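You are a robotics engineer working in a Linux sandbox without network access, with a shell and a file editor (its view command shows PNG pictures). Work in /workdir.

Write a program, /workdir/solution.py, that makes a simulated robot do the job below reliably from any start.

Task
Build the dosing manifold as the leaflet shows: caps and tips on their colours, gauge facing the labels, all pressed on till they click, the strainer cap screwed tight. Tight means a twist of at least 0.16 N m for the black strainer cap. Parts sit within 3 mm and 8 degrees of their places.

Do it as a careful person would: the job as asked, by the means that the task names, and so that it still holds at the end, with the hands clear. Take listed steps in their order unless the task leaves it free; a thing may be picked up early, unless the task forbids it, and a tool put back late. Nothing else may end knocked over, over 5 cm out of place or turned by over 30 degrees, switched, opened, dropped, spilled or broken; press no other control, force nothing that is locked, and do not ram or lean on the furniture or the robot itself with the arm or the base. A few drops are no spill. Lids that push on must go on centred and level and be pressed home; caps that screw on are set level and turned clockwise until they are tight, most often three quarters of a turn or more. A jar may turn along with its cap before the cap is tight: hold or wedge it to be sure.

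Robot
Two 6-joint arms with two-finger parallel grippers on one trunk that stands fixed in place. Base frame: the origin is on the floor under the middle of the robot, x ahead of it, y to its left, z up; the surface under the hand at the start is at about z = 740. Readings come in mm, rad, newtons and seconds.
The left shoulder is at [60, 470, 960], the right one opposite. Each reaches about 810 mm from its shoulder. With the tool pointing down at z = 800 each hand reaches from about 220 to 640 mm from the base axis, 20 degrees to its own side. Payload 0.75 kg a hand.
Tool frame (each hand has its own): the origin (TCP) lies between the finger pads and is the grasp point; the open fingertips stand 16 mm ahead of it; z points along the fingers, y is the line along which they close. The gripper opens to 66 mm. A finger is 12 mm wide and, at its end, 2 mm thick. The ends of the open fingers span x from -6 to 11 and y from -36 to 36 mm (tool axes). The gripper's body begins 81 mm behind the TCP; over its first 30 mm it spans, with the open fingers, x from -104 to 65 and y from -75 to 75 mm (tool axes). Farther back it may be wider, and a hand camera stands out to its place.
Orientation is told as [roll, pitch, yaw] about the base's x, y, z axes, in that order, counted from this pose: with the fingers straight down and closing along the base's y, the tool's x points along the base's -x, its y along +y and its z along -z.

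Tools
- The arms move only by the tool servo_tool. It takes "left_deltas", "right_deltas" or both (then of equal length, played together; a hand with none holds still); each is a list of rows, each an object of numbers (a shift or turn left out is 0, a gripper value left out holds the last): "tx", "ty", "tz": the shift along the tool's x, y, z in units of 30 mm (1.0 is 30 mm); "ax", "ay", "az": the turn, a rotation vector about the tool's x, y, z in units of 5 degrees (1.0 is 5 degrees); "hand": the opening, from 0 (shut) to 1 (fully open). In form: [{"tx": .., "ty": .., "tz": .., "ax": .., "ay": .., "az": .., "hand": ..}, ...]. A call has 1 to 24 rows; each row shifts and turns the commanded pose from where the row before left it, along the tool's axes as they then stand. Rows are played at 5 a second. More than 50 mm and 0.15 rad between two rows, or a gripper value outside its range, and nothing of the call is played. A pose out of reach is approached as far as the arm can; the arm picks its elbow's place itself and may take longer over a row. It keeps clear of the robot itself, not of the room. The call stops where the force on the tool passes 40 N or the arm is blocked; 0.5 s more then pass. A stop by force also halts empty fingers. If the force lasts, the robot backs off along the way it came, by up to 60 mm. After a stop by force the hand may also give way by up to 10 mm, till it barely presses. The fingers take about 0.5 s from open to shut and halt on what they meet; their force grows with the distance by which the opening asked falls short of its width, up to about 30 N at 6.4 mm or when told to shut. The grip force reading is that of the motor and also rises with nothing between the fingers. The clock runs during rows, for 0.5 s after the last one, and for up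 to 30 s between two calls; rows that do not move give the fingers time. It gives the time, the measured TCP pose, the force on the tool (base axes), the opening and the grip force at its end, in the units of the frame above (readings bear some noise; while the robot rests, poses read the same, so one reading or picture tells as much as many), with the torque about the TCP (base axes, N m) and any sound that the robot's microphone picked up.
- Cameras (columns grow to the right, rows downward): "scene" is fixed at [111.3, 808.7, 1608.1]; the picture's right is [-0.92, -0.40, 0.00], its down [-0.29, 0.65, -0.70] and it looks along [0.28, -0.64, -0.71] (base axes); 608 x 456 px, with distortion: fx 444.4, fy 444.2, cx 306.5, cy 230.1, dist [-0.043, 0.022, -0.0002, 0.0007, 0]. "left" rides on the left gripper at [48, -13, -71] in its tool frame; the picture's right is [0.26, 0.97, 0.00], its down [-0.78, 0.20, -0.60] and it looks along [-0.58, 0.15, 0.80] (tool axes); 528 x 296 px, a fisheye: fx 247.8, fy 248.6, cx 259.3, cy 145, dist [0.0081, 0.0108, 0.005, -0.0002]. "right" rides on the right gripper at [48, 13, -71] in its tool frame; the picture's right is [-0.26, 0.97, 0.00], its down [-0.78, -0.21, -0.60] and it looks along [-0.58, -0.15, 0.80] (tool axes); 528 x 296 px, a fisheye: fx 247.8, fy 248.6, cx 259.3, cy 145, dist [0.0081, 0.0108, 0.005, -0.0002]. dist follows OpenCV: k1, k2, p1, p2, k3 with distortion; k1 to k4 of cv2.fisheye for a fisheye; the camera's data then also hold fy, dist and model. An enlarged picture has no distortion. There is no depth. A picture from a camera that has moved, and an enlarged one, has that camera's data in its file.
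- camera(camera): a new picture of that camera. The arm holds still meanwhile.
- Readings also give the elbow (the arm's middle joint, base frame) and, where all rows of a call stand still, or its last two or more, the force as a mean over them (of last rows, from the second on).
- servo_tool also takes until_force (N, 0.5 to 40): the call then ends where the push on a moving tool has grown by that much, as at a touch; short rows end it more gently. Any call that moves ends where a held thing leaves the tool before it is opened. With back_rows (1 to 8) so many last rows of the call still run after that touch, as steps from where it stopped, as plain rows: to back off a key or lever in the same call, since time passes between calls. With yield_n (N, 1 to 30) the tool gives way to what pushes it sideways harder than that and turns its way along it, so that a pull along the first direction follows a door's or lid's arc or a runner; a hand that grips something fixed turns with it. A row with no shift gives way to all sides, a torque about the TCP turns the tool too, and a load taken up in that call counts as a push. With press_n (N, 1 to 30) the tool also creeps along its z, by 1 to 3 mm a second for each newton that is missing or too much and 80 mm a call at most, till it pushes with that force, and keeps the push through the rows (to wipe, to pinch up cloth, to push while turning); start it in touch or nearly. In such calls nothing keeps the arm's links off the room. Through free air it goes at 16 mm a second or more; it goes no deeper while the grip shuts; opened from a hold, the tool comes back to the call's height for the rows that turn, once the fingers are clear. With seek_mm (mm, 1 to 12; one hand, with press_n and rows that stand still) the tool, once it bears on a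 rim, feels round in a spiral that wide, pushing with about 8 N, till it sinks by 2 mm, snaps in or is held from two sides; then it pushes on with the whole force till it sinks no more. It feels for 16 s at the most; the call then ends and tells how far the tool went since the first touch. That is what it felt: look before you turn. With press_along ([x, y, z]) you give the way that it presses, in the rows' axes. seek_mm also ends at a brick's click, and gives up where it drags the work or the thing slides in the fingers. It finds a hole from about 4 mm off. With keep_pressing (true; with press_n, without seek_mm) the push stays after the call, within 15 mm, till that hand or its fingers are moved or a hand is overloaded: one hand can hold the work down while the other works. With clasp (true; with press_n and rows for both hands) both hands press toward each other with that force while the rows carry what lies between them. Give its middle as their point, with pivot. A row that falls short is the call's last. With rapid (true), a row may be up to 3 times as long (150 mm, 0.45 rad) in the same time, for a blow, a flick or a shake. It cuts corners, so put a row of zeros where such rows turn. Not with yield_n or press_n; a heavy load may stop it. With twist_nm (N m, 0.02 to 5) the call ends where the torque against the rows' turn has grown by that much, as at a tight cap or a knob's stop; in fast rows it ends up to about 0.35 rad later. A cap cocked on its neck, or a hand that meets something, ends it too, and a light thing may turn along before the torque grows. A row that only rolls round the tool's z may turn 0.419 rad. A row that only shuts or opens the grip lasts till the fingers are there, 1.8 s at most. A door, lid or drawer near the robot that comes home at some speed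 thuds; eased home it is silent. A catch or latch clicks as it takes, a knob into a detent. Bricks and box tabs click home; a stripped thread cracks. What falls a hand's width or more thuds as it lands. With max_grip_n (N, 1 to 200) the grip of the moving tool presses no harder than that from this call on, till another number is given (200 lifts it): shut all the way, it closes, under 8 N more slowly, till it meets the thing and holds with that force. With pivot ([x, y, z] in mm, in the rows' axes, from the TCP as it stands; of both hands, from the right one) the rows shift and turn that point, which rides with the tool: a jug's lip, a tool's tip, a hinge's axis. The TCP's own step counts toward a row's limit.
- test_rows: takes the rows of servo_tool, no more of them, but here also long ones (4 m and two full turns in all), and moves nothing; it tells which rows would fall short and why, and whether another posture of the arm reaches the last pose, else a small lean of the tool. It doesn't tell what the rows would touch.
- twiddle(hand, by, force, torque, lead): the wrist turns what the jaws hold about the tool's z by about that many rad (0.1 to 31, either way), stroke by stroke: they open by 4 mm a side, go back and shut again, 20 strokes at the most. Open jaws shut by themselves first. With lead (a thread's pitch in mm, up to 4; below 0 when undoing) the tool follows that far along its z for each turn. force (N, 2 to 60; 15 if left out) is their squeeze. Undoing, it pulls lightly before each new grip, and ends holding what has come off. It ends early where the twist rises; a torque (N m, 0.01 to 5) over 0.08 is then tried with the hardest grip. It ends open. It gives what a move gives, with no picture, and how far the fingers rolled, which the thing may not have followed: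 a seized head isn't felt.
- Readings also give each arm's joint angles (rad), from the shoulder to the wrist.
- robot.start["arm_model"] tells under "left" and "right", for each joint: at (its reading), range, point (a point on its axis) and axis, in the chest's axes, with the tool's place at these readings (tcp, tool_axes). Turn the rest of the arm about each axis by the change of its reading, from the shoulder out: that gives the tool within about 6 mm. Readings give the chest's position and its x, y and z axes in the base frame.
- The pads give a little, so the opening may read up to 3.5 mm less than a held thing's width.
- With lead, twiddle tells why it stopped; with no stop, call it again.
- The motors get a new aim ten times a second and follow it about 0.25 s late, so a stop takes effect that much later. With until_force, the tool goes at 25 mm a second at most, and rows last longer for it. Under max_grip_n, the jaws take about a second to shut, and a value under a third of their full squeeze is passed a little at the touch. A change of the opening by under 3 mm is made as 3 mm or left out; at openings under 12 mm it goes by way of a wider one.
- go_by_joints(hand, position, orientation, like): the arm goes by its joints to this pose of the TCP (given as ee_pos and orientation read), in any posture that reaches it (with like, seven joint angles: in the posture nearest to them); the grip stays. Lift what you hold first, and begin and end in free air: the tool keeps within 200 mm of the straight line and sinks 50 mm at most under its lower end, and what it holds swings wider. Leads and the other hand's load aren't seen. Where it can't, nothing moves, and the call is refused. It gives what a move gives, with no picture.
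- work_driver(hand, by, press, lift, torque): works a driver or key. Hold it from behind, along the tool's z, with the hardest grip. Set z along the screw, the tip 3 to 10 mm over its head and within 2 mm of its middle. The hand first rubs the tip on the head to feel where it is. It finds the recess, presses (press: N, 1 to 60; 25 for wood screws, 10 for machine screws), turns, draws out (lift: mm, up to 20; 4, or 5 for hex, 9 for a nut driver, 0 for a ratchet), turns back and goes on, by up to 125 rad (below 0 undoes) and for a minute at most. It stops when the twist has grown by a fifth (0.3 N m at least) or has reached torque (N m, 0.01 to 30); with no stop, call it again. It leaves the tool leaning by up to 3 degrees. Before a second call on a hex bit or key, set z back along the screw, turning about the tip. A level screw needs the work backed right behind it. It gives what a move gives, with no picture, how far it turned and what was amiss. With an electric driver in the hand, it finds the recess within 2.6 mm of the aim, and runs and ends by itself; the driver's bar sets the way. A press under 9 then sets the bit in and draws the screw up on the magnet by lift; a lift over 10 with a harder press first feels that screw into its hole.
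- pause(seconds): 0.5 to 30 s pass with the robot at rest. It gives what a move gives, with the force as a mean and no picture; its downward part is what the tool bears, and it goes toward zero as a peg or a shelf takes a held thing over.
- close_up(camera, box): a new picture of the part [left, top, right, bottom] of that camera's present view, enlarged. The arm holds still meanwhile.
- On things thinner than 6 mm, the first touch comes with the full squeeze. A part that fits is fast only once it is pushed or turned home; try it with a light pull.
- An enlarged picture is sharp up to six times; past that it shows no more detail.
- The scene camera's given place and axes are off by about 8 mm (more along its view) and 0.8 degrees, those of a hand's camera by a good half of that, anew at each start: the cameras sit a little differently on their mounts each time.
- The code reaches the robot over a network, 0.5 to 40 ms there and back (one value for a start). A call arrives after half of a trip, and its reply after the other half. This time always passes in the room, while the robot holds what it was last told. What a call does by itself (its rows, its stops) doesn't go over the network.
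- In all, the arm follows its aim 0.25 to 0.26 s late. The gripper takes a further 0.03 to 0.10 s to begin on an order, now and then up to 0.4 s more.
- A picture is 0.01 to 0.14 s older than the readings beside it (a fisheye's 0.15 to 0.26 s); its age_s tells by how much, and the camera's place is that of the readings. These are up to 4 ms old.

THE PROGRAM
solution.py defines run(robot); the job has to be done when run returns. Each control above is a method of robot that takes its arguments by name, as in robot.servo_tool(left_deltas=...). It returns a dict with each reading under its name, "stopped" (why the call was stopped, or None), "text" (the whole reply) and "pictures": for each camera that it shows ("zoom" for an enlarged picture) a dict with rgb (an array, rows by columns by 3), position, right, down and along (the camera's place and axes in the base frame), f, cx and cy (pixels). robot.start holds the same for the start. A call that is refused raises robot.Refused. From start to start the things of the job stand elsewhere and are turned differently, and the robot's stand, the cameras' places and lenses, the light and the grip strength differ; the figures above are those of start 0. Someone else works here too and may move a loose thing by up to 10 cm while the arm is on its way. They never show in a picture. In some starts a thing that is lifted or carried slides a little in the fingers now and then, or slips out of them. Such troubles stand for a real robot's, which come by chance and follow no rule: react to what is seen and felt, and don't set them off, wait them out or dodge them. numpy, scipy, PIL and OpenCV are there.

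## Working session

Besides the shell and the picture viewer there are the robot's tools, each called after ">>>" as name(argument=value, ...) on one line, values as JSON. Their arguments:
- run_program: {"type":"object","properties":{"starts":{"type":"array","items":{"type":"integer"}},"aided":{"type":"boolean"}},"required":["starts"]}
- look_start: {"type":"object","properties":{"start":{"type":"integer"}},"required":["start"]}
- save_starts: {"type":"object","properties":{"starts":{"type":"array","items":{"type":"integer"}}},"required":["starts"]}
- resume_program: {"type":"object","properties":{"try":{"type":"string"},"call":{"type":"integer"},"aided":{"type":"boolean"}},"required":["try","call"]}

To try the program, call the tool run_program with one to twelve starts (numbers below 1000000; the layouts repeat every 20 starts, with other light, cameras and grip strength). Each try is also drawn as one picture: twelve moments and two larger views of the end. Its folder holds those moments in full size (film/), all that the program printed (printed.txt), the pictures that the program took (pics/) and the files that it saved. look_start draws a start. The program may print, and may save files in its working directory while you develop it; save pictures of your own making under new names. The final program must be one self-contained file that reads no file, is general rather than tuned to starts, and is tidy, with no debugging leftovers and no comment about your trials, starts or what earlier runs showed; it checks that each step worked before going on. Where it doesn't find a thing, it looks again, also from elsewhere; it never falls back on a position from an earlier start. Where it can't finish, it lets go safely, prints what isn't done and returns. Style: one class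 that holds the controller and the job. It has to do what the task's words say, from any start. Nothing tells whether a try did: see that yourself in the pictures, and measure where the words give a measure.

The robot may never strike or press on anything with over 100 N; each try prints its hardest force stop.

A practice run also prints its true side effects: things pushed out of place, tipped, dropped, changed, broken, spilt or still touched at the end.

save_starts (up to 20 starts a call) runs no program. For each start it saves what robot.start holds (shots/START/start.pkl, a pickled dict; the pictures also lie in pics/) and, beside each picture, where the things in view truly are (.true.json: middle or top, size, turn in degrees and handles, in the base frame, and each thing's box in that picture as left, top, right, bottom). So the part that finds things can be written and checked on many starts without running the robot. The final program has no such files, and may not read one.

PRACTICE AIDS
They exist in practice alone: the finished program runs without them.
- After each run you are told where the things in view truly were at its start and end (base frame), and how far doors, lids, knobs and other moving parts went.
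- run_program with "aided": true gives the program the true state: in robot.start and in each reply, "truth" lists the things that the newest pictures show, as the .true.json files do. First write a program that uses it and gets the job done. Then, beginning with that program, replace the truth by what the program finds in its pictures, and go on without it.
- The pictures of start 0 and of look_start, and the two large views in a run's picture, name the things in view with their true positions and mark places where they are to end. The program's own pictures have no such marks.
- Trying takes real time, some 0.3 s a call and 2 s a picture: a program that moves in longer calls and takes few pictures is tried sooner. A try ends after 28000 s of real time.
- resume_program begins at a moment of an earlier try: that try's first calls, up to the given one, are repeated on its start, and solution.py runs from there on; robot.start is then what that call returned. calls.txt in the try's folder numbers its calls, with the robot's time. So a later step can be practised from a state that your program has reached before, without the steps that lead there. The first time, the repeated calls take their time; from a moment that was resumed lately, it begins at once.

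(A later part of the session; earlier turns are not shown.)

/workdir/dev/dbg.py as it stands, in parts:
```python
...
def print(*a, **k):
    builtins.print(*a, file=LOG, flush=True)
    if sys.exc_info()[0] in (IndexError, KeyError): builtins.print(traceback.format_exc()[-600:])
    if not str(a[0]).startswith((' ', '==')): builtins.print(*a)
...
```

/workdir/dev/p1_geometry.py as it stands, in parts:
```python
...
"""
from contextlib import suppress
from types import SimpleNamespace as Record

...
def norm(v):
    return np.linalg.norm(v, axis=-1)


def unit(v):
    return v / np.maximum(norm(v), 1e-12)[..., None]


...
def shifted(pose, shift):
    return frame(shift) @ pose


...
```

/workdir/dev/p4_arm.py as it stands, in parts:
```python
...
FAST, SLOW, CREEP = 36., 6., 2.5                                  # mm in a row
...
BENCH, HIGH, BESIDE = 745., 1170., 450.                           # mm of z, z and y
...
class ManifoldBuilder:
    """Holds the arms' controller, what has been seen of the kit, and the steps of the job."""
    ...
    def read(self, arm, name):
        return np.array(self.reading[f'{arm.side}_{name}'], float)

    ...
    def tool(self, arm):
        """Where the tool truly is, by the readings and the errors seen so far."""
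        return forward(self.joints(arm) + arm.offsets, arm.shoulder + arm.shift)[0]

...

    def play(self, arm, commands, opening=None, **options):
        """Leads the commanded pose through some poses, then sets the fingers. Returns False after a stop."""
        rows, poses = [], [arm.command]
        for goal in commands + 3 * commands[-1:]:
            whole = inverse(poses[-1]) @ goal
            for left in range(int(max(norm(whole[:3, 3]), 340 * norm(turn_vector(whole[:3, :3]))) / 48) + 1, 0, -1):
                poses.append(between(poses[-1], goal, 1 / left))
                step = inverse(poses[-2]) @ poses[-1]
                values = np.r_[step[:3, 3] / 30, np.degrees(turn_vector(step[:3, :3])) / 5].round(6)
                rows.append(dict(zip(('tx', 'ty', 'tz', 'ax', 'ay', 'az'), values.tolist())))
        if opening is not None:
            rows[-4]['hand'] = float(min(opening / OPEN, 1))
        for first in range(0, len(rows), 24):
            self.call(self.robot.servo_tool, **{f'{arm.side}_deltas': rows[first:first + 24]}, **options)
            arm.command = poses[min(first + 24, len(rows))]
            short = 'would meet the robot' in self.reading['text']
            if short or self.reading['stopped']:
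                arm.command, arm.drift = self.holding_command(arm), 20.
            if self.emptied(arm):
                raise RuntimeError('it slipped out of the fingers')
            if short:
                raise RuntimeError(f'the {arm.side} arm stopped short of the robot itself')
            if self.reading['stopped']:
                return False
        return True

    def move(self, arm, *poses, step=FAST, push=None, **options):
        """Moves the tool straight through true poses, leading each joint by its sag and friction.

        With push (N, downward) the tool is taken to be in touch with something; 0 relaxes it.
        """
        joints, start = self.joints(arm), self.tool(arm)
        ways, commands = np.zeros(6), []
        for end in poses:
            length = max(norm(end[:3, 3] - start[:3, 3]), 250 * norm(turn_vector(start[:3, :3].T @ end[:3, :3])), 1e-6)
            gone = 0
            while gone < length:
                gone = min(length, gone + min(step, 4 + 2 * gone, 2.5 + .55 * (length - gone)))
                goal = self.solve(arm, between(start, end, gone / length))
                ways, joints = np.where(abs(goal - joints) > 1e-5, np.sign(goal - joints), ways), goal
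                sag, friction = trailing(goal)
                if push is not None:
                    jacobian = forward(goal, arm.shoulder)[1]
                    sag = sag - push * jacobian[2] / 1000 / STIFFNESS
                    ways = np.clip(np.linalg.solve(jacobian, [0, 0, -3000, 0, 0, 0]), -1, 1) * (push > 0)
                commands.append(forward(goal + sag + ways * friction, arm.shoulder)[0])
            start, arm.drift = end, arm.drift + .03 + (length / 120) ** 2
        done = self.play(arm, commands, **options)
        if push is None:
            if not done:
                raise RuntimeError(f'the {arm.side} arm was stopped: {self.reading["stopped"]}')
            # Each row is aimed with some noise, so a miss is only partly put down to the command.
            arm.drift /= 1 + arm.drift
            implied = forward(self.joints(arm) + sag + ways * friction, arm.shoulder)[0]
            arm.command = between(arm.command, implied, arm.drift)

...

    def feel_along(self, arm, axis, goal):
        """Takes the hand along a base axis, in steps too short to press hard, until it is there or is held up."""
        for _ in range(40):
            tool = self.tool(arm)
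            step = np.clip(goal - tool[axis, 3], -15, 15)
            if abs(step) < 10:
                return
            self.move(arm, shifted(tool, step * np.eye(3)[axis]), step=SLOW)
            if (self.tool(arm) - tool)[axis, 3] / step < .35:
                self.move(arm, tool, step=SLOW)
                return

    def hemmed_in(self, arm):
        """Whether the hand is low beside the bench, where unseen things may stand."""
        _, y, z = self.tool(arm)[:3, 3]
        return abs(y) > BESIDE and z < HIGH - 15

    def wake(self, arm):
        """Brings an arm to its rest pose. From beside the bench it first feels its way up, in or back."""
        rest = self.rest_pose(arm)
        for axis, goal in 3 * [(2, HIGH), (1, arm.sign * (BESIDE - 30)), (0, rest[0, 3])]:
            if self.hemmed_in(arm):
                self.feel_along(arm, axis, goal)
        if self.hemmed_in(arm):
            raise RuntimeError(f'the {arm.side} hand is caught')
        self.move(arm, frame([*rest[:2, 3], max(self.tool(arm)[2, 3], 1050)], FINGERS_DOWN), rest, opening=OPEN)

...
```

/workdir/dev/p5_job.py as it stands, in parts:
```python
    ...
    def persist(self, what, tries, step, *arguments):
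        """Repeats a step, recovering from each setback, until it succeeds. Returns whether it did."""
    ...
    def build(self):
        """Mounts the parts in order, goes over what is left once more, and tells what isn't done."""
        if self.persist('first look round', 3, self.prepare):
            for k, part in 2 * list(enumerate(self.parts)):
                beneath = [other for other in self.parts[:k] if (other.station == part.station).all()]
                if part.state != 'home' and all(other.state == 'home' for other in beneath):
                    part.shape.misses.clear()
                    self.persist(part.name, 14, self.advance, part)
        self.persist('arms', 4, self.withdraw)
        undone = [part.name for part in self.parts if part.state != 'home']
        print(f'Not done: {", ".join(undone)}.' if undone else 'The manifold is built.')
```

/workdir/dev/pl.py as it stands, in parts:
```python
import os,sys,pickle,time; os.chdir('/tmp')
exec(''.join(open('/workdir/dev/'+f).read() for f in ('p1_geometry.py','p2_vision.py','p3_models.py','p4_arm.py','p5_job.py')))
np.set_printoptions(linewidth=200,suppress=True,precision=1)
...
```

```bash
cd /workdir/dev; python - <<'E'
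s=open('p1_geometry.py').read(); s=s.replace("from contextlib import suppress\n",""); open('p1_geometry.py','w').write(s)
s=open('p4_arm.py').read()
s=s.replace("def play(self, arm, commands, opening=None, **options):","def play(self, arm, commands, opening=None):")
s=s.replace("rows[first:first + 24]}, **options)","rows[first:first + 24]})")
s=s.replace("def move(self, arm, *poses, step=FAST, push=None, **options):","def move(self, arm, *poses, step=FAST, push=None, opening=None):")
s=s.replace("done = self.play(arm, commands, **options)","done = self.play(arm, commands, opening)")
open('p4_arm.py','w').write(s)
s=open('p5_job.py').read()
s=s.replace("""                    self.persist(part.name, 14, self.advance, part)
        self.persist('arms', 4, self.withdraw)
""","""                    self.persist(part.name, 14, self.advance, part)
            self.persist('arms', 4, self.withdraw)
""")
open('p5_job.py','w').write(s)
E
cat > t_wake.py <<'E'

def run(robot):
    b = ManifoldBuilder(robot)
    arm = b.arms[0]
    try: b.wake(arm)
    except RuntimeError as e: builtins.print(e)
    builtins.print('end', b.tool(arm)[:3, 3])
E
./mk.sh p1_geometry.py p2_vision.py p3_models.py p4_arm.py p5_job.py dbg.py t_wake.py
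```

```text
(no output)
```

>>> run_program(starts=[18,51,63,1007,1011,1018,1057,1079])

```text
start 18: the program ran to its end; ended at 13 s after 6 calls; force stops 0; side effects: none; picture: runs/041_start18/film.png
truly, at the start (base frame, mm): white venturi insert middle [615.0, 205.0, 766.0], turned -90.0 degrees; white venturi insert middle [615.0, 140.0, 766.0], turned -90.0 degrees; white venturi insert middle [615.0, -270.0, 766.0], turned -90.0 degrees; white venturi insert middle [615.0, -335.0, 766.0], turned -90.0 degrees; steel mesh strainer middle [625.0, 60.0, 766.0], turned -90.0 degrees; red valve cap middle [450.0, -275.0, 770.0], turned -90.0 degrees; red metering tip middle [525.0, 220.0, 763.0], turned -90.0 degrees; yellow valve cap middle [450.0, 145.0, 770.0], turned -90.0 degrees; yellow metering tip middle [525.0, -350.0, 763.0], turned -90.0 degrees; blue valve cap middle [450.0, -350.0, 770.0], turned -90.0 degrees; blue metering tip middle [525.0, 150.0, 763.0], turned -90.0 degrees; green valve cap middle [450.0, 220.0, 770.0], turned -90.0 degrees; green metering tip middle [525.0, -280.0, 763.0], turned -90.0 degrees; black strainer cap middle [625.0, -65.0, 769.0], turned -90.0 degrees; pressure gauge middle [625.0, -185.0, 784.0], turned -90.0 degrees; manifold block middle [490.0, -62.0, 780.0], turned -90.0 degrees
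truly, at the end (base frame, mm): white venturi insert middle [615.0, 205.0, 766.0], turned -90.0 degrees; white venturi insert middle [615.0, 140.0, 766.0], turned -90.0 degrees; white venturi insert middle [615.0, -270.0, 766.0], turned -90.0 degrees; white venturi insert middle [615.0, -335.0, 766.0], turned -90.0 degrees; steel mesh strainer middle [625.0, 60.0, 766.0], turned -90.0 degrees; red valve cap middle [450.0, -275.0, 770.0], turned -90.0 degrees; red metering tip middle [525.0, 220.0, 763.0], turned -90.0 degrees; yellow valve cap middle [450.0, 145.0, 770.0], turned -90.0 degrees; yellow metering tip middle [525.0, -350.0, 763.0], turned -90.0 degrees; blue valve cap middle [450.0, -350.0, 770.0], turned -90.0 degrees; blue metering tip middle [525.0, 150.0, 763.0], turned -90.0 degrees; green valve cap middle [450.0, 220.0, 770.0], turned -90.0 degrees; green metering tip middle [525.0, -280.0, 763.0], turned -90.0 degrees; black strainer cap middle [625.0, -65.0, 769.0], turned -90.0 degrees; pressure gauge middle [625.0, -185.0, 784.0], turned -90.0 degrees; teal work t-shirt middle [561.0, 394.0, 786.0], its own corners (two of the hem, then the upper outer ends) [[604.0, 492.0, 742.0], [585.0, 460.0, 741.0], [521.0, 490.0, 770.0], [536.0, 490.0, 744.0]], the middle of its top edge [539.0, 335.0, 819.0], 12% lying open
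end [300.2 300.0 950.1]

start 51: the program ran to its end; ended at 3 s after 2 calls; force stops 1, the hardest at 40 N; side effects: none; picture: runs/041_start51/film.png
truly, at the start (base frame, mm): white venturi insert middle [615.0, 205.0, 766.0], turned -90.0 degrees; white venturi insert middle [615.0, 140.0, 766.0], turned -90.0 degrees; white venturi insert middle [615.0, -270.0, 766.0], turned -90.0 degrees; white venturi insert middle [615.0, -335.0, 766.0], turned -90.0 degrees; steel mesh strainer middle [625.0, 60.0, 766.0], turned -90.0 degrees; red valve cap middle [450.0, -275.0, 770.0], turned -90.0 degrees; red metering tip middle [525.0, 220.0, 763.0], turned -90.0 degrees; yellow valve cap middle [450.0, 145.0, 770.0], turned -90.0 degrees; yellow metering tip middle [525.0, -350.0, 763.0], turned -90.0 degrees; blue valve cap middle [450.0, -350.0, 770.0], turned -90.0 degrees; blue metering tip middle [525.0, 150.0, 763.0], turned -90.0 degrees; green valve cap middle [450.0, 220.0, 770.0], turned -90.0 degrees; green metering tip middle [525.0, -280.0, 763.0], turned -90.0 degrees; black strainer cap middle [625.0, -65.0, 769.0], turned -90.0 degrees; pressure gauge middle [625.0, -185.0, 784.0], turned -90.0 degrees; teal work t-shirt middle [561.0, 394.0, 786.0], its own corners (two of the hem, then the upper outer ends) [[604.0, 492.0, 742.0], [585.0, 460.0, 741.0], [521.0, 491.0, 770.0], [535.0, 490.0, 744.0]], the middle of its top edge [539.0, 335.0, 819.0], 12% lying open
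truly, at the end (base frame, mm): white venturi insert middle [615.0, 205.0, 766.0], turned -90.0 degrees; white venturi insert middle [615.0, 140.0, 766.0], turned -90.0 degrees; white venturi insert middle [615.0, -270.0, 766.0], turned -90.0 degrees; white venturi insert middle [615.0, -335.0, 766.0], turned -90.0 degrees; steel mesh strainer middle [625.0, 60.0, 766.0], turned -90.0 degrees; red valve cap middle [450.0, -275.0, 770.0], turned -90.0 degrees; red metering tip middle [525.0, 220.0, 763.0], turned -90.0 degrees; yellow valve cap middle [450.0, 145.0, 770.0], turned -90.0 degrees; yellow metering tip middle [525.0, -350.0, 763.0], turned -90.0 degrees; blue valve cap middle [450.0, -350.0, 770.0], turned -90.0 degrees; blue metering tip middle [525.0, 150.0, 763.0], turned -90.0 degrees; green valve cap middle [450.0, 220.0, 770.0], turned -90.0 degrees; green metering tip middle [525.0, -280.0, 763.0], turned -90.0 degrees; black strainer cap middle [625.0, -65.0, 769.0], turned -90.0 degrees; pressure gauge middle [625.0, -185.0, 784.0], turned -90.0 degrees; teal work t-shirt middle [561.0, 394.0, 786.0], its own corners (two of the hem, then the upper outer ends) [[604.0, 492.0, 742.0], [585.0, 460.0, 741.0], [521.0, 491.0, 770.0], [535.0, 490.0, 744.0]], the middle of its top edge [539.0, 335.0, 819.0], 12% lying open
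the left arm was stopped: stopped in row 3 (left hand): the force on the tool passed its limit at 40 N (the readings are from after the stop); the commanded pose is now the measured one
end [ 429.0  587.7 1022.7]

start 63: the program ran to its end; ended at 18 s after 9 calls; force stops 0; side effects: none; picture: runs/041_start63/film.png
truly, at the start (base frame, mm): white venturi insert middle [615.0, 205.0, 766.0], turned -90.0 degrees; white venturi insert middle [615.0, 140.0, 766.0], turned -90.0 degrees; white venturi insert middle [615.0, -270.0, 766.0], turned -90.0 degrees; white venturi insert middle [615.0, -335.0, 766.0], turned -90.0 degrees; steel mesh strainer middle [625.0, 60.0, 766.0], turned -90.0 degrees; red valve cap middle [450.0, -275.0, 770.0], turned -90.0 degrees; red metering tip middle [525.0, 220.0, 763.0], turned -90.0 degrees; yellow valve cap middle [450.0, 145.0, 770.0], turned -90.0 degrees; yellow metering tip middle [525.0, -350.0, 763.0], turned -90.0 degrees; blue valve cap middle [450.0, -350.0, 770.0], turned -90.0 degrees; blue metering tip middle [525.0, 150.0, 763.0], turned -90.0 degrees; green valve cap middle [450.0, 220.0, 770.0], turned -90.0 degrees; green metering tip middle [525.0, -280.0, 763.0], turned -90.0 degrees; black strainer cap middle [625.0, -65.0, 769.0], turned -90.0 degrees; pressure gauge middle [625.0, -185.0, 784.0], turned -90.0 degrees; orange towel middle [542.0, -520.0, 763.0], its own corners [[518.0, -564.0, 743.0], [651.0, -635.0, 751.0], [655.0, -569.0, 765.0], [405.0, -508.0, 743.0]], 26% lying open
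truly, at the end (base frame, mm): white venturi insert middle [615.0, 205.0, 766.0], turned -90.0 degrees; white venturi insert middle [615.0, 140.0, 766.0], turned -90.0 degrees; white venturi insert middle [615.0, -270.0, 766.0], turned -90.0 degrees; white venturi insert middle [615.0, -335.0, 766.0], turned -90.0 degrees; steel mesh strainer middle [625.0, 60.0, 766.0], turned -90.0 degrees; red valve cap middle [450.0, -275.0, 770.0], turned -90.0 degrees; red metering tip middle [525.0, 220.0, 763.0], turned -90.0 degrees; yellow valve cap middle [450.0, 145.0, 770.0], turned -90.0 degrees; yellow metering tip middle [525.0, -350.0, 763.0], turned -90.0 degrees; blue valve cap middle [450.0, -350.0, 770.0], turned -90.0 degrees; blue metering tip middle [525.0, 150.0, 763.0], turned -90.0 degrees; green valve cap middle [450.0, 220.0, 770.0], turned -90.0 degrees; green metering tip middle [525.0, -280.0, 763.0], turned -90.0 degrees; black strainer cap middle [625.0, -65.0, 769.0], turned -90.0 degrees; pressure gauge middle [625.0, -185.0, 784.0], turned -90.0 degrees; orange towel middle [542.0, -520.0, 763.0], its own corners [[518.0, -564.0, 743.0], [651.0, -635.0, 751.0], [655.0, -569.0, 765.0], [405.0, -508.0, 743.0]], 26% lying open
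end [300.8 299.6 951.5]

start 1007: the program ran to its end; ended at 13 s after 6 calls; force stops 0; side effects: none; picture: runs/041_start1007/film.png
truly, at the start (base frame, mm): white venturi insert middle [615.0, 205.0, 766.0], turned -90.0 degrees; white venturi insert middle [615.0, 140.0, 766.0], turned -90.0 degrees; white venturi insert middle [615.0, -270.0, 766.0], turned -90.0 degrees; white venturi insert middle [615.0, -335.0, 766.0], turned -90.0 degrees; steel mesh strainer middle [625.0, 60.0, 766.0], turned -90.0 degrees; red valve cap middle [450.0, -275.0, 770.0], turned -90.0 degrees; red metering tip middle [525.0, 220.0, 763.0], turned -90.0 degrees; yellow valve cap middle [450.0, 145.0, 770.0], turned -90.0 degrees; yellow metering tip middle [525.0, -350.0, 763.0], turned -90.0 degrees; blue valve cap middle [450.0, -350.0, 770.0], turned -90.0 degrees; blue metering tip middle [525.0, 150.0, 763.0], turned -90.0 degrees; green valve cap middle [450.0, 220.0, 770.0], turned -90.0 degrees; green metering tip middle [525.0, -280.0, 763.0], turned -90.0 degrees; black strainer cap middle [625.0, -65.0, 769.0], turned -90.0 degrees; pressure gauge middle [625.0, -185.0, 784.0], turned -90.0 degrees; manifold block middle [490.0, -62.0, 780.0], turned -90.0 degrees
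truly, at the end (base frame, mm): white venturi insert middle [615.0, 205.0, 766.0], turned -90.0 degrees; white venturi insert middle [615.0, 140.0, 766.0], turned -90.0 degrees; white venturi insert middle [615.0, -270.0, 766.0], turned -90.0 degrees; white venturi insert middle [615.0, -335.0, 766.0], turned -90.0 degrees; steel mesh strainer middle [625.0, 60.0, 766.0], turned -90.0 degrees; red valve cap middle [450.0, -275.0, 770.0], turned -90.0 degrees; red metering tip middle [525.0, 220.0, 763.0], turned -90.0 degrees; yellow valve cap middle [450.0, 145.0, 770.0], turned -90.0 degrees; yellow metering tip middle [525.0, -350.0, 763.0], turned -90.0 degrees; blue valve cap middle [450.0, -350.0, 770.0], turned -90.0 degrees; blue metering tip middle [525.0, 150.0, 763.0], turned -90.0 degrees; green valve cap middle [450.0, 220.0, 770.0], turned -90.0 degrees; green metering tip middle [525.0, -280.0, 763.0], turned -90.0 degrees; black strainer cap middle [625.0, -65.0, 769.0], turned -90.0 degrees; pressure gauge middle [625.0, -185.0, 784.0], turned -90.0 degrees; manifold block middle [490.0, -62.0, 780.0], turned -90.0 degrees
end [299.4 300.7 951.0]

start 1011: the program ran to its end; ended at 11 s after 5 calls; force stops 0; side effects: none; picture: runs/041_start1011/film.png
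truly, at the start (base frame, mm): white venturi insert middle [615.0, 205.0, 766.0], turned -90.0 degrees; white venturi insert middle [615.0, 140.0, 766.0], turned -90.0 degrees; white venturi insert middle [615.0, -270.0, 766.0], turned -90.0 degrees; white venturi insert middle [615.0, -335.0, 766.0], turned -90.0 degrees; steel mesh strainer middle [625.0, 60.0, 766.0], turned -90.0 degrees; red valve cap middle [450.0, -275.0, 770.0], turned -90.0 degrees; red metering tip middle [525.0, 220.0, 763.0], turned -90.0 degrees; yellow valve cap middle [450.0, 145.0, 770.0], turned -90.0 degrees; yellow metering tip middle [525.0, -350.0, 763.0], turned -90.0 degrees; blue valve cap middle [450.0, -350.0, 770.0], turned -90.0 degrees; blue metering tip middle [525.0, 150.0, 763.0], turned -90.0 degrees; green valve cap middle [450.0, 220.0, 770.0], turned -90.0 degrees; green metering tip middle [525.0, -280.0, 763.0], turned -90.0 degrees; black strainer cap middle [625.0, -65.0, 769.0], turned -90.0 degrees; pressure gauge middle [625.0, -185.0, 784.0], turned -90.0 degrees; manifold block middle [490.0, -62.0, 780.0], turned -90.0 degrees
truly, at the end (base frame, mm): white venturi insert middle [615.0, 205.0, 766.0], turned -90.0 degrees; white venturi insert middle [615.0, 140.0, 766.0], turned -90.0 degrees; white venturi insert middle [615.0, -270.0, 766.0], turned -90.0 degrees; white venturi insert middle [615.0, -335.0, 766.0], turned -90.0 degrees; steel mesh strainer middle [625.0, 60.0, 766.0], turned -90.0 degrees; red valve cap middle [450.0, -275.0, 770.0], turned -90.0 degrees; red metering tip middle [525.0, 220.0, 763.0], turned -90.0 degrees; yellow valve cap middle [450.0, 145.0, 770.0], turned -90.0 degrees; yellow metering tip middle [525.0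, -350.0, 763.0], turned -90.0 degrees; blue valve cap middle [450.0, -350.0, 770.0], turned -90.0 degrees; blue metering tip middle [525.0, 150.0, 763.0], turned -90.0 degrees; green valve cap middle [450.0, 220.0, 770.0], turned -90.0 degrees; green metering tip middle [525.0, -280.0, 763.0], turned -90.0 degrees; black strainer cap middle [625.0, -65.0, 769.0], turned -90.0 degrees; pressure gauge middle [625.0, -185.0, 784.0], turned -90.0 degrees; teal work t-shirt middle [561.0, 394.0, 786.0], its own corners (two of the hem, then the upper outer ends) [[604.0, 492.0, 742.0], [585.0, 460.0, 741.0], [521.0, 491.0, 770.0], [535.0, 490.0, 744.0]], the middle of its top edge [539.0, 335.0, 819.0], 12% lying open
end [300.2 298.0 949.9]

start 1018: the program ran to its end; ended at 16 s after 8 calls; force stops 0; side effects: none; picture: runs/041_start1018/film.png
truly, at the start (base frame, mm): white venturi insert middle [615.0, 205.0, 766.0], turned -90.0 degrees; white venturi insert middle [615.0, 140.0, 766.0], turned -90.0 degrees; white venturi insert middle [615.0, -270.0, 766.0], turned -90.0 degrees; white venturi insert middle [615.0, -335.0, 766.0], turned -90.0 degrees; steel mesh strainer middle [625.0, 60.0, 766.0], turned -90.0 degrees; red valve cap middle [450.0, -275.0, 770.0], turned -90.0 degrees; red metering tip middle [525.0, 220.0, 763.0], turned -90.0 degrees; yellow valve cap middle [450.0, 145.0, 770.0], turned -90.0 degrees; yellow metering tip middle [525.0, -350.0, 763.0], turned -90.0 degrees; blue valve cap middle [450.0, -350.0, 770.0], turned -90.0 degrees; blue metering tip middle [525.0, 150.0, 763.0], turned -90.0 degrees; green valve cap middle [450.0, 220.0, 770.0], turned -90.0 degrees; green metering tip middle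 [525.0, -280.0, 763.0], turned -90.0 degrees; black strainer cap middle [625.0, -65.0, 769.0], turned -90.0 degrees; pressure gauge middle [625.0, -185.0, 784.0], turned -90.0 degrees; manifold block middle [490.0, -62.0, 780.0], turned -90.0 degrees
truly, at the end (base frame, mm): white venturi insert middle [615.0, 205.0, 766.0], turned -90.0 degrees; white venturi insert middle [615.0, 140.0, 766.0], turned -90.0 degrees; white venturi insert middle [615.0, -270.0, 766.0], turned -90.0 degrees; white venturi insert middle [615.0, -335.0, 766.0], turned -90.0 degrees; steel mesh strainer middle [625.0, 60.0, 766.0], turned -90.0 degrees; red valve cap middle [450.0, -275.0, 770.0], turned -90.0 degrees; red metering tip middle [525.0, 220.0, 763.0], turned -90.0 degrees; yellow valve cap middle [450.0, 145.0, 770.0], turned -90.0 degrees; yellow metering tip middle [525.0, -350.0, 763.0], turned -90.0 degrees; blue valve cap middle [450.0, -350.0, 770.0], turned -90.0 degrees; blue metering tip middle [525.0, 150.0, 763.0], turned -90.0 degrees; green valve cap middle [450.0, 220.0, 770.0], turned -90.0 degrees; green metering tip middle [525.0, -280.0, 763.0], turned -90.0 degrees; black strainer cap middle [625.0, -65.0, 769.0], turned -90.0 degrees; pressure gauge middle [625.0, -185.0, 784.0], turned -90.0 degrees; teal work t-shirt middle [561.0, 394.0, 786.0], its own corners (two of the hem, then the upper outer ends) [[604.0, 492.0, 742.0], [585.0, 460.0, 741.0], [521.0, 490.0, 770.0], [536.0, 490.0, 744.0]], the middle of its top edge [539.0, 335.0, 819.0], 12% lying open
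end [300.8 300.2 951.6]

start 1057: the program ran to its end; ended at 12 s after 5 calls; force stops 0; side effects: none; picture: runs/041_start1057/film.png
truly, at the start (base frame, mm): white venturi insert middle [615.0, 205.0, 766.0], turned -90.0 degrees; white venturi insert middle [615.0, 140.0, 766.0], turned -90.0 degrees; white venturi insert middle [615.0, -270.0, 766.0], turned -90.0 degrees; white venturi insert middle [615.0, -335.0, 766.0], turned -90.0 degrees; steel mesh strainer middle [625.0, 60.0, 766.0], turned -90.0 degrees; red valve cap middle [450.0, -275.0, 770.0], turned -90.0 degrees; red metering tip middle [525.0, 220.0, 763.0], turned -90.0 degrees; yellow valve cap middle [450.0, 145.0, 770.0], turned -90.0 degrees; yellow metering tip middle [525.0, -350.0, 763.0], turned -90.0 degrees; blue valve cap middle [450.0, -350.0, 770.0], turned -90.0 degrees; blue metering tip middle [525.0, 150.0, 763.0], turned -90.0 degrees; green valve cap middle [450.0, 220.0, 770.0], turned -90.0 degrees; green metering tip middle [525.0, -280.0, 763.0], turned -90.0 degrees; black strainer cap middle [625.0, -65.0, 769.0], turned -90.0 degrees; pressure gauge middle [625.0, -185.0, 784.0], turned -90.0 degrees; manifold block middle [490.0, -62.0, 780.0], turned -90.0 degrees
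truly, at the end (base frame, mm): white venturi insert middle [615.0, 205.0, 766.0], turned -90.0 degrees; white venturi insert middle [615.0, 140.0, 766.0], turned -90.0 degrees; white venturi insert middle [615.0, -270.0, 766.0], turned -90.0 degrees; white venturi insert middle [615.0, -335.0, 766.0], turned -90.0 degrees; steel mesh strainer middle [625.0, 60.0, 766.0], turned -90.0 degrees; red valve cap middle [450.0, -275.0, 770.0], turned -90.0 degrees; red metering tip middle [525.0, 220.0, 763.0], turned -90.0 degrees; yellow valve cap middle [450.0, 145.0, 770.0], turned -90.0 degrees; yellow metering tip middle [525.0, -350.0, 763.0], turned -90.0 degrees; blue valve cap middle [450.0, -350.0, 770.0], turned -90.0 degrees; blue metering tip middle [525.0, 150.0, 763.0], turned -90.0 degrees; green valve cap middle [450.0, 220.0, 770.0], turned -90.0 degrees; green metering tip middle [525.0, -280.0, 763.0], turned -90.0 degrees; black strainer cap middle [625.0, -65.0, 769.0], turned -90.0 degrees; pressure gauge middle [625.0, -185.0, 784.0], turned -90.0 degrees; teal work t-shirt middle [561.0, 394.0, 786.0], its own corners (two of the hem, then the upper outer ends) [[604.0, 492.0, 742.0], [585.0, 460.0, 741.0], [521.0, 490.0, 770.0], [536.0, 490.0, 744.0]], the middle of its top edge [539.0, 335.0, 819.0], 12% lying open
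end [301.5 299.2 949.8]

start 1079: the program ran to its end; ended at 10 s after 4 calls; force stops 0; side effects: none; picture: runs/041_start1079/film.png
truly, at the start (base frame, mm): white venturi insert middle [615.0, 205.0, 766.0], turned -90.0 degrees; white venturi insert middle [615.0, 140.0, 766.0], turned -90.0 degrees; white venturi insert middle [615.0, -270.0, 766.0], turned -90.0 degrees; white venturi insert middle [615.0, -335.0, 766.0], turned -90.0 degrees; steel mesh strainer middle [625.0, 60.0, 766.0], turned -90.0 degrees; red valve cap middle [450.0, -275.0, 770.0], turned -90.0 degrees; red metering tip middle [525.0, 220.0, 763.0], turned -90.0 degrees; yellow valve cap middle [450.0, 145.0, 770.0], turned -90.0 degrees; yellow metering tip middle [525.0, -350.0, 763.0], turned -90.0 degrees; blue valve cap middle [450.0, -350.0, 770.0], turned -90.0 degrees; blue metering tip middle [525.0, 150.0, 763.0], turned -90.0 degrees; green valve cap middle [450.0, 220.0, 770.0], turned -90.0 degrees; green metering tip middle [525.0, -280.0, 763.0], turned -90.0 degrees; black strainer cap middle [625.0, -65.0, 769.0], turned -90.0 degrees; pressure gauge middle [625.0, -185.0, 784.0], turned -90.0 degrees; manifold block middle [490.0, -62.0, 780.0], turned -90.0 degrees
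truly, at the end (base frame, mm): white venturi insert middle [615.0, 205.0, 766.0], turned -90.0 degrees; white venturi insert middle [615.0, 140.0, 766.0], turned -90.0 degrees; white venturi insert middle [615.0, -270.0, 766.0], turned -90.0 degrees; white venturi insert middle [615.0, -335.0, 766.0], turned -90.0 degrees; steel mesh strainer middle [625.0, 60.0, 766.0], turned -90.0 degrees; red valve cap middle [450.0, -275.0, 770.0], turned -90.0 degrees; red metering tip middle [525.0, 220.0, 763.0], turned -90.0 degrees; yellow valve cap middle [450.0, 145.0, 770.0], turned -90.0 degrees; yellow metering tip middle [525.0, -350.0, 763.0], turned -90.0 degrees; blue valve cap middle [450.0, -350.0, 770.0], turned -90.0 degrees; blue metering tip middle [525.0, 150.0, 763.0], turned -90.0 degrees; green valve cap middle [450.0, 220.0, 770.0], turned -90.0 degrees; green metering tip middle [525.0, -280.0, 763.0], turned -90.0 degrees; black strainer cap middle [625.0, -65.0, 769.0], turned -90.0 degrees; pressure gauge middle [625.0, -185.0, 784.0], turned -90.0 degrees; teal work t-shirt middle [561.0, 394.0, 786.0], its own corners (two of the hem, then the upper outer ends) [[604.0, 492.0, 742.0], [585.0, 460.0, 741.0], [521.0, 491.0, 770.0], [535.0, 490.0, 744.0]], the middle of its top edge [539.0, 335.0, 819.0], 12% lying open
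end [298.3 300.7 949.0]
```

```bash
cd /workdir/runs; for d in 041_*; do echo $d; cut -c1-100 $d/log.txt | head -7; done
```

```text
041_start1007
    move 2 l d 15  err [ 0.1 -0.5  4.4] F [-7.6 -4.0 -8.4] w 65.7  
    move 4 l d 15  err [0.0 0.0 0.6] F [-8.5 -3.6 -7.7] w 65.7  
    move 5 l d 15  err [-0.6 -0.1  0.4] F [-9.4 -3.6 -8.4] w 65.7  
    move 7 l d 15  err [-0.5 -0.1  0.3] F [-6.9 -4.2 -9.1] w 65.7  
    move 13 l d 391  err [-0.5  1.0  1.0] F [1.2 0.4 4.5] w 65.7  
041_start1011
    move 2 l d 15  err [-0.5 -0.2  6.1] F [-9.2 -4.0 -8.9] w 66.0  
    move 3 l d 15  err [-0.1  0.0  0.5] F [-8.3 -4.4 -9.4] w 66.0  
    move 5 l d 12  err [-0.4 -0.2 -0.6] F [-9.4 -4.5 -9.6] w 66.0  
    move 11 l d 397  err [ 0.1 -1.9  0.0] F [-0.2 -0.6  4.1] w 66.0  
041_start1018
    move 2 l d 15  err [ 1.3 -0.1  3.9] F [-7.0 -2.8 -6.8] w 65.5  
    move 4 l d 15  err [-0.8 -0.8  1.2] F [-7.9 -3.9 -7.0] w 65.5  
    move 5 l d 15  err [-0.5 -0.3 -0.3] F [-9.7 -4.4 -8.1] w 65.5  
    move 7 l d 15  err [-0.8 -0.3  0.2] F [-9.6 -4.5 -7.3] w 65.5  
    move 9 l d 15  err [-0.9 -0.2  0.5] F [-9.0 -3.8 -9.7] w 65.5  
    move 10 l d 13  err [-1.4 -0.4  0.0] F [-8.8 -4.0 -9.4] w 65.5  
    move 16 l d 380  err [0.9 0.3 1.6] F [ 1.9 -2.2  4.3] w 65.5  
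041_start1057
    move 2 l d 15  err [-0.8 -0.1  6.9] F [-7.9 -4.1 -7.1] w 66.0  
    move 4 l d 15  err [ 0.2 -0.0  0.6] F [-9.4 -4.1 -8.5] w 66.0  
    move 5 l d 11  err [ 0.3 -0.1  1.0] F [-8.9 -3.0 -8.1] w 66.0  
    move 12 l d 419  err [ 1.5 -0.8 -0.1] F [ 2.3 -0.1  4.9] w 66.0  
041_start1079
    move 2 l d 15  err [-0.9 -0.6  5.3] F [-8.3 -5.2 -8.9] w 65.8  
    move 4 l d 14  err [0.6 0.2 0.8] F [-7.9 -5.2 -9.9] w 65.8  
    move 10 l d 425  err [-1.7  1.1 -0.9] F [-1.6  1.5  1.6] w 65.8  
041_start18
    move 2 l d 15  err [-0.0 -0.4  4.8] F [-8.4 -3.6 -7.1] w 65.4  
    move 4 l d 15  err [-0.3 -0.2  0.2] F [-7.8 -5.6 -8.3] w 65.4  
    move 5 l d 15  err [-0.1  0.2  0.7] F [-9.4 -3.8 -8.1] w 65.4  
    move 7 l d 15  err [-1.1 -0.7  0.3] F [-9.4 -5.5 -9.3] w 65.4  
    move 13 l d 382  err [0.4 0.2 0.2] F [ 2.0 -2.0  4.7] w 65.4  
041_start51
    move 2 l d 15  err [-4.1 -2.9 -7.2] F [-11.4  -3.7 -31.8] w 66.0  
    move 3 l d 15  err [ -0.7   0.1 -14.6] F [4.0 1.8 1.5] w 66.0 ['stopped in row 3 (left hand): th
041_start63
    move 2 l d 15  err [ 0.3 -0.1  5.3] F [-9.8 -5.6 -6.9] w 66.0  
    move 3 l d 15  err [-0.4 -0.3  0.1] F [-9.6 -6.1 -8.2] w 66.0  
    move 5 l d 15  err [0.2 0.0 0.8] F [-10.0  -6.7  -8.0] w 66.0  
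    move 7 l d 15  err [ 0.0  0.1 -0.2] F [-8.9 -5.4 -8.6] w 66.0  
    move 9 l d 15  err [-0.4 -0.2  0.8] F [-9.9 -6.6 -9.4] w 66.0  
    move 10 l d 15  err [ 0.5 -0.1  0.2] F [-10.8  -7.2 -11.9] w 66.0  
    move 12 l d 15  err [-0.3 -0.0  0.5] F [-10.6  -6.9 -11.4] w 66.0  
```

```bash
cd /workdir/dev; python - <<'E'
s=open('p1_geometry.py').read(); s=s.replace("from types import SimpleNamespace","from contextlib import suppress\nfrom types import SimpleNamespace"); open('p1_geometry.py','w').write(s)
s=open('p4_arm.py').read()
a=s.index("        for _ in range(40):\n            tool = self.tool(arm)\n            step = np.clip(goal"); b=s.index("    def hemmed_in")
s=s[:a]+'''        for _ in range(40):
            tool = self.tool(arm)
            step = np.clip(goal - tool[axis, 3], -11, 11) * np.eye(3)[axis]
            if norm(step) < 8:
                return
            with suppress(RuntimeError):
                self.move(arm, shifted(tool, step), step=SLOW)
            if (self.tool(arm) - tool)[:3, 3] @ unit(step) < norm(step) - 3.5:
                self.move(arm, tool, step=SLOW)
                return

'''+s[b:]
open('p4_arm.py','w').write(s)
E
./mk.sh p1_geometry.py p2_vision.py p3_models.py p4_arm.py p5_job.py dbg.py t_wake.py
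```

```text
(no output)
```

>>> run_program(starts=[51,1010])

```text
start 51: the program ran to its end; ended at 47 s after 26 calls; force stops 0; side effects: none; picture: runs/042_start51/film.png
truly, at the start (base frame, mm): white venturi insert middle [615.0, 205.0, 766.0], turned -90.0 degrees; white venturi insert middle [615.0, 140.0, 766.0], turned -90.0 degrees; white venturi insert middle [615.0, -270.0, 766.0], turned -90.0 degrees; white venturi insert middle [615.0, -335.0, 766.0], turned -90.0 degrees; steel mesh strainer middle [625.0, 60.0, 766.0], turned -90.0 degrees; red valve cap middle [450.0, -275.0, 770.0], turned -90.0 degrees; red metering tip middle [525.0, 220.0, 763.0], turned -90.0 degrees; yellow valve cap middle [450.0, 145.0, 770.0], turned -90.0 degrees; yellow metering tip middle [525.0, -350.0, 763.0], turned -90.0 degrees; blue valve cap middle [450.0, -350.0, 770.0], turned -90.0 degrees; blue metering tip middle [525.0, 150.0, 763.0], turned -90.0 degrees; green valve cap middle [450.0, 220.0, 770.0], turned -90.0 degrees; green metering tip middle [525.0, -280.0, 763.0], turned -90.0 degrees; black strainer cap middle [625.0, -65.0, 769.0], turned -90.0 degrees; pressure gauge middle [625.0, -185.0, 784.0], turned -90.0 degrees; teal work t-shirt middle [561.0, 394.0, 786.0], its own corners (two of the hem, then the upper outer ends) [[604.0, 492.0, 742.0], [585.0, 460.0, 741.0], [521.0, 491.0, 770.0], [535.0, 490.0, 744.0]], the middle of its top edge [539.0, 335.0, 819.0], 12% lying open
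truly, at the end (base frame, mm): white venturi insert middle [615.0, 205.0, 766.0], turned -90.0 degrees; white venturi insert middle [615.0, 140.0, 766.0], turned -90.0 degrees; white venturi insert middle [615.0, -270.0, 766.0], turned -90.0 degrees; white venturi insert middle [615.0, -335.0, 766.0], turned -90.0 degrees; steel mesh strainer middle [625.0, 60.0, 766.0], turned -90.0 degrees; red valve cap middle [450.0, -275.0, 770.0], turned -90.0 degrees; red metering tip middle [525.0, 220.0, 763.0], turned -90.0 degrees; yellow valve cap middle [450.0, 145.0, 770.0], turned -90.0 degrees; yellow metering tip middle [525.0, -350.0, 763.0], turned -90.0 degrees; blue valve cap middle [450.0, -350.0, 770.0], turned -90.0 degrees; blue metering tip middle [525.0, 150.0, 763.0], turned -90.0 degrees; green valve cap middle [450.0, 220.0, 770.0], turned -90.0 degrees; green metering tip middle [525.0, -280.0, 763.0], turned -90.0 degrees; black strainer cap middle [625.0, -65.0, 769.0], turned -90.0 degrees; pressure gauge middle [625.0, -185.0, 784.0], turned -90.0 degrees; teal work t-shirt middle [561.0, 394.0, 786.0], its own corners (two of the hem, then the upper outer ends) [[604.0, 492.0, 742.0], [585.0, 460.0, 741.0], [521.0, 491.0, 770.0], [535.0, 490.0, 744.0]], the middle of its top edge [539.0, 335.0, 819.0], 12% lying open
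end [299.8 299.9 949.6]

start 1010: the program ran to its end; ended at 17 s after 8 calls; force stops 0; side effects: none; picture: runs/042_start1010/film.png
truly, at the start (base frame, mm): white venturi insert middle [615.0, 205.0, 766.0], turned -90.0 degrees; white venturi insert middle [615.0, 140.0, 766.0], turned -90.0 degrees; white venturi insert middle [615.0, -270.0, 766.0], turned -90.0 degrees; white venturi insert middle [615.0, -335.0, 766.0], turned -90.0 degrees; steel mesh strainer middle [625.0, 60.0, 766.0], turned -90.0 degrees; red valve cap middle [450.0, -275.0, 770.0], turned -90.0 degrees; red metering tip middle [525.0, 220.0, 763.0], turned -90.0 degrees; yellow valve cap middle [450.0, 145.0, 770.0], turned -90.0 degrees; yellow metering tip middle [525.0, -350.0, 763.0], turned -90.0 degrees; blue valve cap middle [450.0, -350.0, 770.0], turned -90.0 degrees; blue metering tip middle [525.0, 150.0, 763.0], turned -90.0 degrees; green valve cap middle [450.0, 220.0, 770.0], turned -90.0 degrees; green metering tip middle [525.0, -280.0, 763.0], turned -90.0 degrees; black strainer cap middle [625.0, -65.0, 769.0], turned -90.0 degrees; pressure gauge middle [625.0, -185.0, 784.0], turned -90.0 degrees; manifold block middle [490.0, -62.0, 780.0], turned -90.0 degrees
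truly, at the end (base frame, mm): white venturi insert middle [615.0, 205.0, 766.0], turned -90.0 degrees; white venturi insert middle [615.0, 140.0, 766.0], turned -90.0 degrees; white venturi insert middle [615.0, -270.0, 766.0], turned -90.0 degrees; white venturi insert middle [615.0, -335.0, 766.0], turned -90.0 degrees; steel mesh strainer middle [625.0, 60.0, 766.0], turned -90.0 degrees; red valve cap middle [450.0, -275.0, 770.0], turned -90.0 degrees; red metering tip middle [525.0, 220.0, 763.0], turned -90.0 degrees; yellow valve cap middle [450.0, 145.0, 770.0], turned -90.0 degrees; yellow metering tip middle [525.0, -350.0, 763.0], turned -90.0 degrees; blue valve cap middle [450.0, -350.0, 770.0], turned -90.0 degrees; blue metering tip middle [525.0, 150.0, 763.0], turned -90.0 degrees; green valve cap middle [450.0, 220.0, 770.0], turned -90.0 degrees; green metering tip middle [525.0, -280.0, 763.0], turned -90.0 degrees; black strainer cap middle [625.0, -65.0, 769.0], turned -90.0 degrees; pressure gauge middle [625.0, -185.0, 784.0], turned -90.0 degrees; teal work t-shirt middle [561.0, 394.0, 786.0], its own corners (two of the hem, then the upper outer ends) [[604.0, 492.0, 742.0], [585.0, 460.0, 741.0], [521.0, 490.0, 770.0], [536.0, 490.0, 744.0]], the middle of its top edge [539.0, 335.0, 819.0], 12% lying open
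end [299.7 300.5 950.0]
```

```bash
cd /workdir/runs; for d in 042_*; do echo $d; cut -c1-100 $d/log.txt | head -27; done
```

```text
042_start1010
    move 2 l d 11  err [ 0.7 -0.1  4.5] F [-6.2 -2.2 -6.6] w 65.7  
    move 4 l d 11  err [-0.6 -0.1  1.3] F [-7.5 -3.4 -7.0] w 65.7  
    move 5 l d 11  err [-0.4  0.0  0.8] F [-8.0 -4.2 -8.2] w 65.7  
    move 7 l d 11  err [-0.7 -0.6  0.2] F [-7.6 -5.0 -8.3] w 65.7  
    move 9 l d 11  err [-0.3  0.1  0.0] F [-8.2 -3.6 -7.9] w 65.7  
    move 10 l d 10  err [-0.4  0.0  0.4] F [-8.4 -3.0 -8.3] w 65.7  
    move 17 l d 387  err [-0.3  0.8 -0.1] F [-0.2 -0.7  4.7] w 65.7  
042_start51
    move 2 l d 11  err [-3.2 -2.4 -3.8] F [ -4.4  -1.5 -23.6] w 66.0  
    move 3 l d 8  err [ 2.8 -1.0  4.5] F [-0.6 -1.9 -2.1] w 66.0  
    move 5 l d 11  err [0.8 7.4 0.3] F [18.9  8.1 -5.6] w 66.0  
    move 6 l d 4  err [ 0.3 -4.4  0.5] F [-16.8  -6.2 -13.7] w 66.0  
    move 8 l d 11  err [ 3.9 -2.2  1.4] F [21.1  4.6 -2.3] w 66.0  
    move 10 l d 8  err [-0.7 -3.9  1.4] F [-19.2  -8.8 -12.4] w 66.0  
    move 12 l d 11  err [-4.1 -3.3 -7.6] F [-16.5  -4.6 -33.4] w 66.0  
    move 13 l d 6  err [ 1.1 -1.1  0.5] F [11.5  0.9 -6.0] w 66.0  
    move 15 l d 11  err [1.5 3.2 6.9] F [ 9.2  2.4 -0.3] w 66.0  
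    move 16 l d 11  err [1.8 3.3 6.0] F [13.4  3.5  3.0] w 66.0  
    move 18 l d 11  err [1.7 3.1 5.7] F [12.5  2.7  2.0] w 66.0  
    move 20 l d 11  err [0.8 2.7 3.9] F [13.6  4.3  4.0] w 66.0  
    move 22 l d 11  err [1.2 2.0 4.1] F [13.7  2.7  3.4] w 66.0  
    move 23 l d 11  err [-0.0  2.0  2.7] F [13.7  1.8  4.0] w 66.0  
    move 25 l d 11  err [0.7 1.1 3.0] F [10.3  1.2  2.7] w 66.0  
    move 27 l d 11  err [-0.6  1.1  2.1] F [13.1  1.6  4.2] w 66.0  
    move 29 l d 11  err [0.2 1.1 1.7] F [12.3  0.6  1.6] w 66.0  
    move 30 l d 11  err [0.1 1.2 0.4] F [12.1  1.3  1.7] w 66.0  
    move 32 l d 11  err [-0.2  1.3 -0.0] F [6.2 0.9 0.0] w 66.0  
    move 34 l d 11  err [0.8 0.8 0.2] F [-10.2   0.1  -4.9] w 66.0  
    move 36 l d 11  err [0.6 0.4 0.3] F [-10.4   0.9  -5.6] w 66.0  
    move 37 l d 11  err [0.0 0.7 0.1] F [-10.0   1.4  -4.5] w 66.0  
    move 39 l d 11  err [0.8 0.1 0.9] F [-10.5   1.5  -5.0] w 66.0  
    move 41 l d 11  err [0.0 0.5 0.2] F [-9.0  2.1 -5.0] w 66.0  
    move 42 l d 9  err [0.2 0.0 0.0] F [-8.8  2.7 -4.2] w 66.0  
    move 47 l d 219  err [-0.3 -0.1 -0.3] F [ 0.5 -1.0  4.2] w 66.0  
```

```bash
cd /workdir/dev; python - <<'E'
s=open('p4_arm.py').read()
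s=s.replace("def feel_along(self, arm, axis, goal):","def feel_along(self, arm, axis, goal, stride):")
s=s.replace("np.clip(goal - tool[axis, 3], -11, 11)","np.clip(goal - tool[axis, 3], -stride, stride)")
s=s.replace("@ unit(step) < norm(step) - 3.5:","@ unit(step) < norm(step) - stride / 3:")
s=s.replace("""        for axis, goal in 3 * [(2, HIGH), (1, arm.sign * (BESIDE - 30)), (0, rest[0, 3])]:
            if self.hemmed_in(arm):
                self.feel_along(arm, axis, goal)
""","""        for way in 3 * [(2, HIGH, 11), (1, arm.sign * (BESIDE - 30), 25), (0, rest[0, 3], 15)]:
            if self.hemmed_in(arm):
                self.feel_along(arm, *way)
""")
open('p4_arm.py','w').write(s)
E
./mk.sh p1_geometry.py p2_vision.py p3_models.py p4_arm.py p5_job.py dbg.py t_wake.py
```

```text
(no output)
```

>>> run_program(starts=[51])

```text
start 51: the program ran to its end; ended at 23 s after 10 calls; force stops 0; side effects: none; picture: runs/043_start51/film.png
truly, at the start (base frame, mm): white venturi insert middle [615.0, 205.0, 766.0], turned -90.0 degrees; white venturi insert middle [615.0, 140.0, 766.0], turned -90.0 degrees; white venturi insert middle [615.0, -270.0, 766.0], turned -90.0 degrees; white venturi insert middle [615.0, -335.0, 766.0], turned -90.0 degrees; steel mesh strainer middle [625.0, 60.0, 766.0], turned -90.0 degrees; red valve cap middle [450.0, -275.0, 770.0], turned -90.0 degrees; red metering tip middle [525.0, 220.0, 763.0], turned -90.0 degrees; yellow valve cap middle [450.0, 145.0, 770.0], turned -90.0 degrees; yellow metering tip middle [525.0, -350.0, 763.0], turned -90.0 degrees; blue valve cap middle [450.0, -350.0, 770.0], turned -90.0 degrees; blue metering tip middle [525.0, 150.0, 763.0], turned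 -90.0 degrees; green valve cap middle [450.0, 220.0, 770.0], turned -90.0 degrees; green metering tip middle [525.0, -280.0, 763.0], turned -90.0 degrees; black strainer cap middle [625.0, -65.0, 769.0], turned -90.0 degrees; pressure gauge middle [625.0, -185.0, 784.0], turned -90.0 degrees; teal work t-shirt middle [561.0, 394.0, 786.0], its own corners (two of the hem, then the upper outer ends) [[604.0, 492.0, 742.0], [585.0, 460.0, 741.0], [521.0, 491.0, 770.0], [535.0, 490.0, 744.0]], the middle of its top edge [539.0, 335.0, 819.0], 12% lying open
truly, at the end (base frame, mm): white venturi insert middle [615.0, 205.0, 766.0], turned -90.0 degrees; white venturi insert middle [615.0, 140.0, 766.0], turned -90.0 degrees; white venturi insert middle [615.0, -270.0, 766.0], turned -90.0 degrees; white venturi insert middle [615.0, -335.0, 766.0], turned -90.0 degrees; steel mesh strainer middle [625.0, 60.0, 766.0], turned -90.0 degrees; red valve cap middle [450.0, -275.0, 770.0], turned -90.0 degrees; red metering tip middle [525.0, 220.0, 763.0], turned -90.0 degrees; yellow valve cap middle [450.0, 145.0, 770.0], turned -90.0 degrees; yellow metering tip middle [525.0, -350.0, 763.0], turned -90.0 degrees; blue valve cap middle [450.0, -350.0, 770.0], turned -90.0 degrees; blue metering tip middle [525.0, 150.0, 763.0], turned -90.0 degrees; green valve cap middle [450.0, 220.0, 770.0], turned -90.0 degrees; green metering tip middle [525.0, -280.0, 763.0], turned -90.0 degrees; black strainer cap middle [625.0, -65.0, 769.0], turned -90.0 degrees; pressure gauge middle [625.0, -185.0, 784.0], turned -90.0 degrees; teal work t-shirt middle [561.0, 394.0, 786.0], its own corners (two of the hem, then the upper outer ends) [[604.0, 492.0, 742.0], [585.0, 460.0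, 741.0], [521.0, 491.0, 770.0], [535.0, 490.0, 744.0]], the middle of its top edge [539.0, 335.0, 819.0], 12% lying open
end [301.1 300.6 949.2]
```

```bash
cd /workdir/runs; for d in 043_*; do echo $d; cut -c1-100 $d/log.txt | head -27; done
```

```text
043_start51
    move 2 l d 11  err [-3.2 -2.4 -3.8] F [ -4.4  -1.5 -23.6] w 66.0  
    move 3 l d 8  err [ 3.3 -0.8  4.4] F [ 0.8 -1.5 -1.8] w 66.0  
    move 5 l d 25  err [2.9 1.9 8.5] F [14.4  3.5  2.0] w 66.0  
    move 8 l d 25  err [1.9 2.3 5.0] F [9.6 2.6 1.4] w 66.0  
    move 10 l d 25  err [1.2 1.3 3.2] F [12.3  1.5  1.4] w 66.0  
    move 12 l d 25  err [0.7 0.7 2.2] F [13.6  1.0  3.4] w 66.0  
    move 14 l d 25  err [0.5 0.3 1.4] F [9.3 0.9 0.5] w 66.0  
    move 16 l d 25  err [0.7 1.4 0.5] F [-9.9  0.9 -4.5] w 66.0  
    move 18 l d 25  err [ 1.0 -0.5  0.1] F [-9.8  1.7 -5.4] w 66.0  
    move 23 l d 210  err [ 1.0  0.6 -0.7] F [ 2.0 -1.3  3.5] w 66.0  
```

>>> save_starts(starts=[3000,3001,3002,3003,3004,3005,3006,3007,3008,3009,3010,3011,3012,3013,3014,3015,3016,3017,3018,3019])

```text
shots/3000: start.pkl, pics/000_scene.true.json, pics/000_right.true.json, pics/000_left.true.json
shots/3001: start.pkl, pics/000_scene.true.json, pics/000_right.true.json, pics/000_left.true.json
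shots/3002: start.pkl, pics/000_scene.true.json, pics/000_right.true.json, pics/000_left.true.json
shots/3003: start.pkl, pics/000_scene.true.json, pics/000_right.true.json, pics/000_left.true.json
shots/3004: start.pkl, pics/000_scene.true.json, pics/000_right.true.json, pics/000_left.true.json
shots/3005: start.pkl, pics/000_scene.true.json, pics/000_right.true.json, pics/000_left.true.json
shots/3006: start.pkl, pics/000_scene.true.json, pics/000_right.true.json, pics/000_left.true.json
shots/3007: start.pkl, pics/000_scene.true.json, pics/000_right.true.json, pics/000_left.true.json
shots/3008: start.pkl, pics/000_scene.true.json, pics/000_right.true.json, pics/000_left.true.json
shots/3009: start.pkl, pics/000_scene.true.json, pics/000_right.true.json, pics/000_left.true.json
shots/3010: start.pkl, pics/000_scene.true.json, pics/000_right.true.json, pics/000_left.true.json
shots/3011: start.pkl, pics/000_scene.true.json, pics/000_right.true.json, pics/000_left.true.json
shots/3012: start.pkl, pics/000_scene.true.json, pics/000_right.true.json, pics/000_left.true.json
shots/3013: start.pkl, pics/000_scene.true.json, pics/000_right.true.json, pics/000_left.true.json
shots/3014: start.pkl, pics/000_scene.true.json, pics/000_right.true.json, pics/000_left.true.json
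shots/3015: start.pkl, pics/000_scene.true.json, pics/000_right.true.json, pics/000_left.true.json
shots/3016: start.pkl, pics/000_scene.true.json, pics/000_right.true.json, pics/000_left.true.json
shots/3017: start.pkl, pics/000_scene.true.json, pics/000_right.true.json, pics/000_left.true.json
shots/3018: start.pkl, pics/000_scene.true.json, pics/000_right.true.json, pics/000_left.true.json
shots/3019: start.pkl, pics/000_scene.true.json, pics/000_right.true.json, pics/000_left.true.json
```

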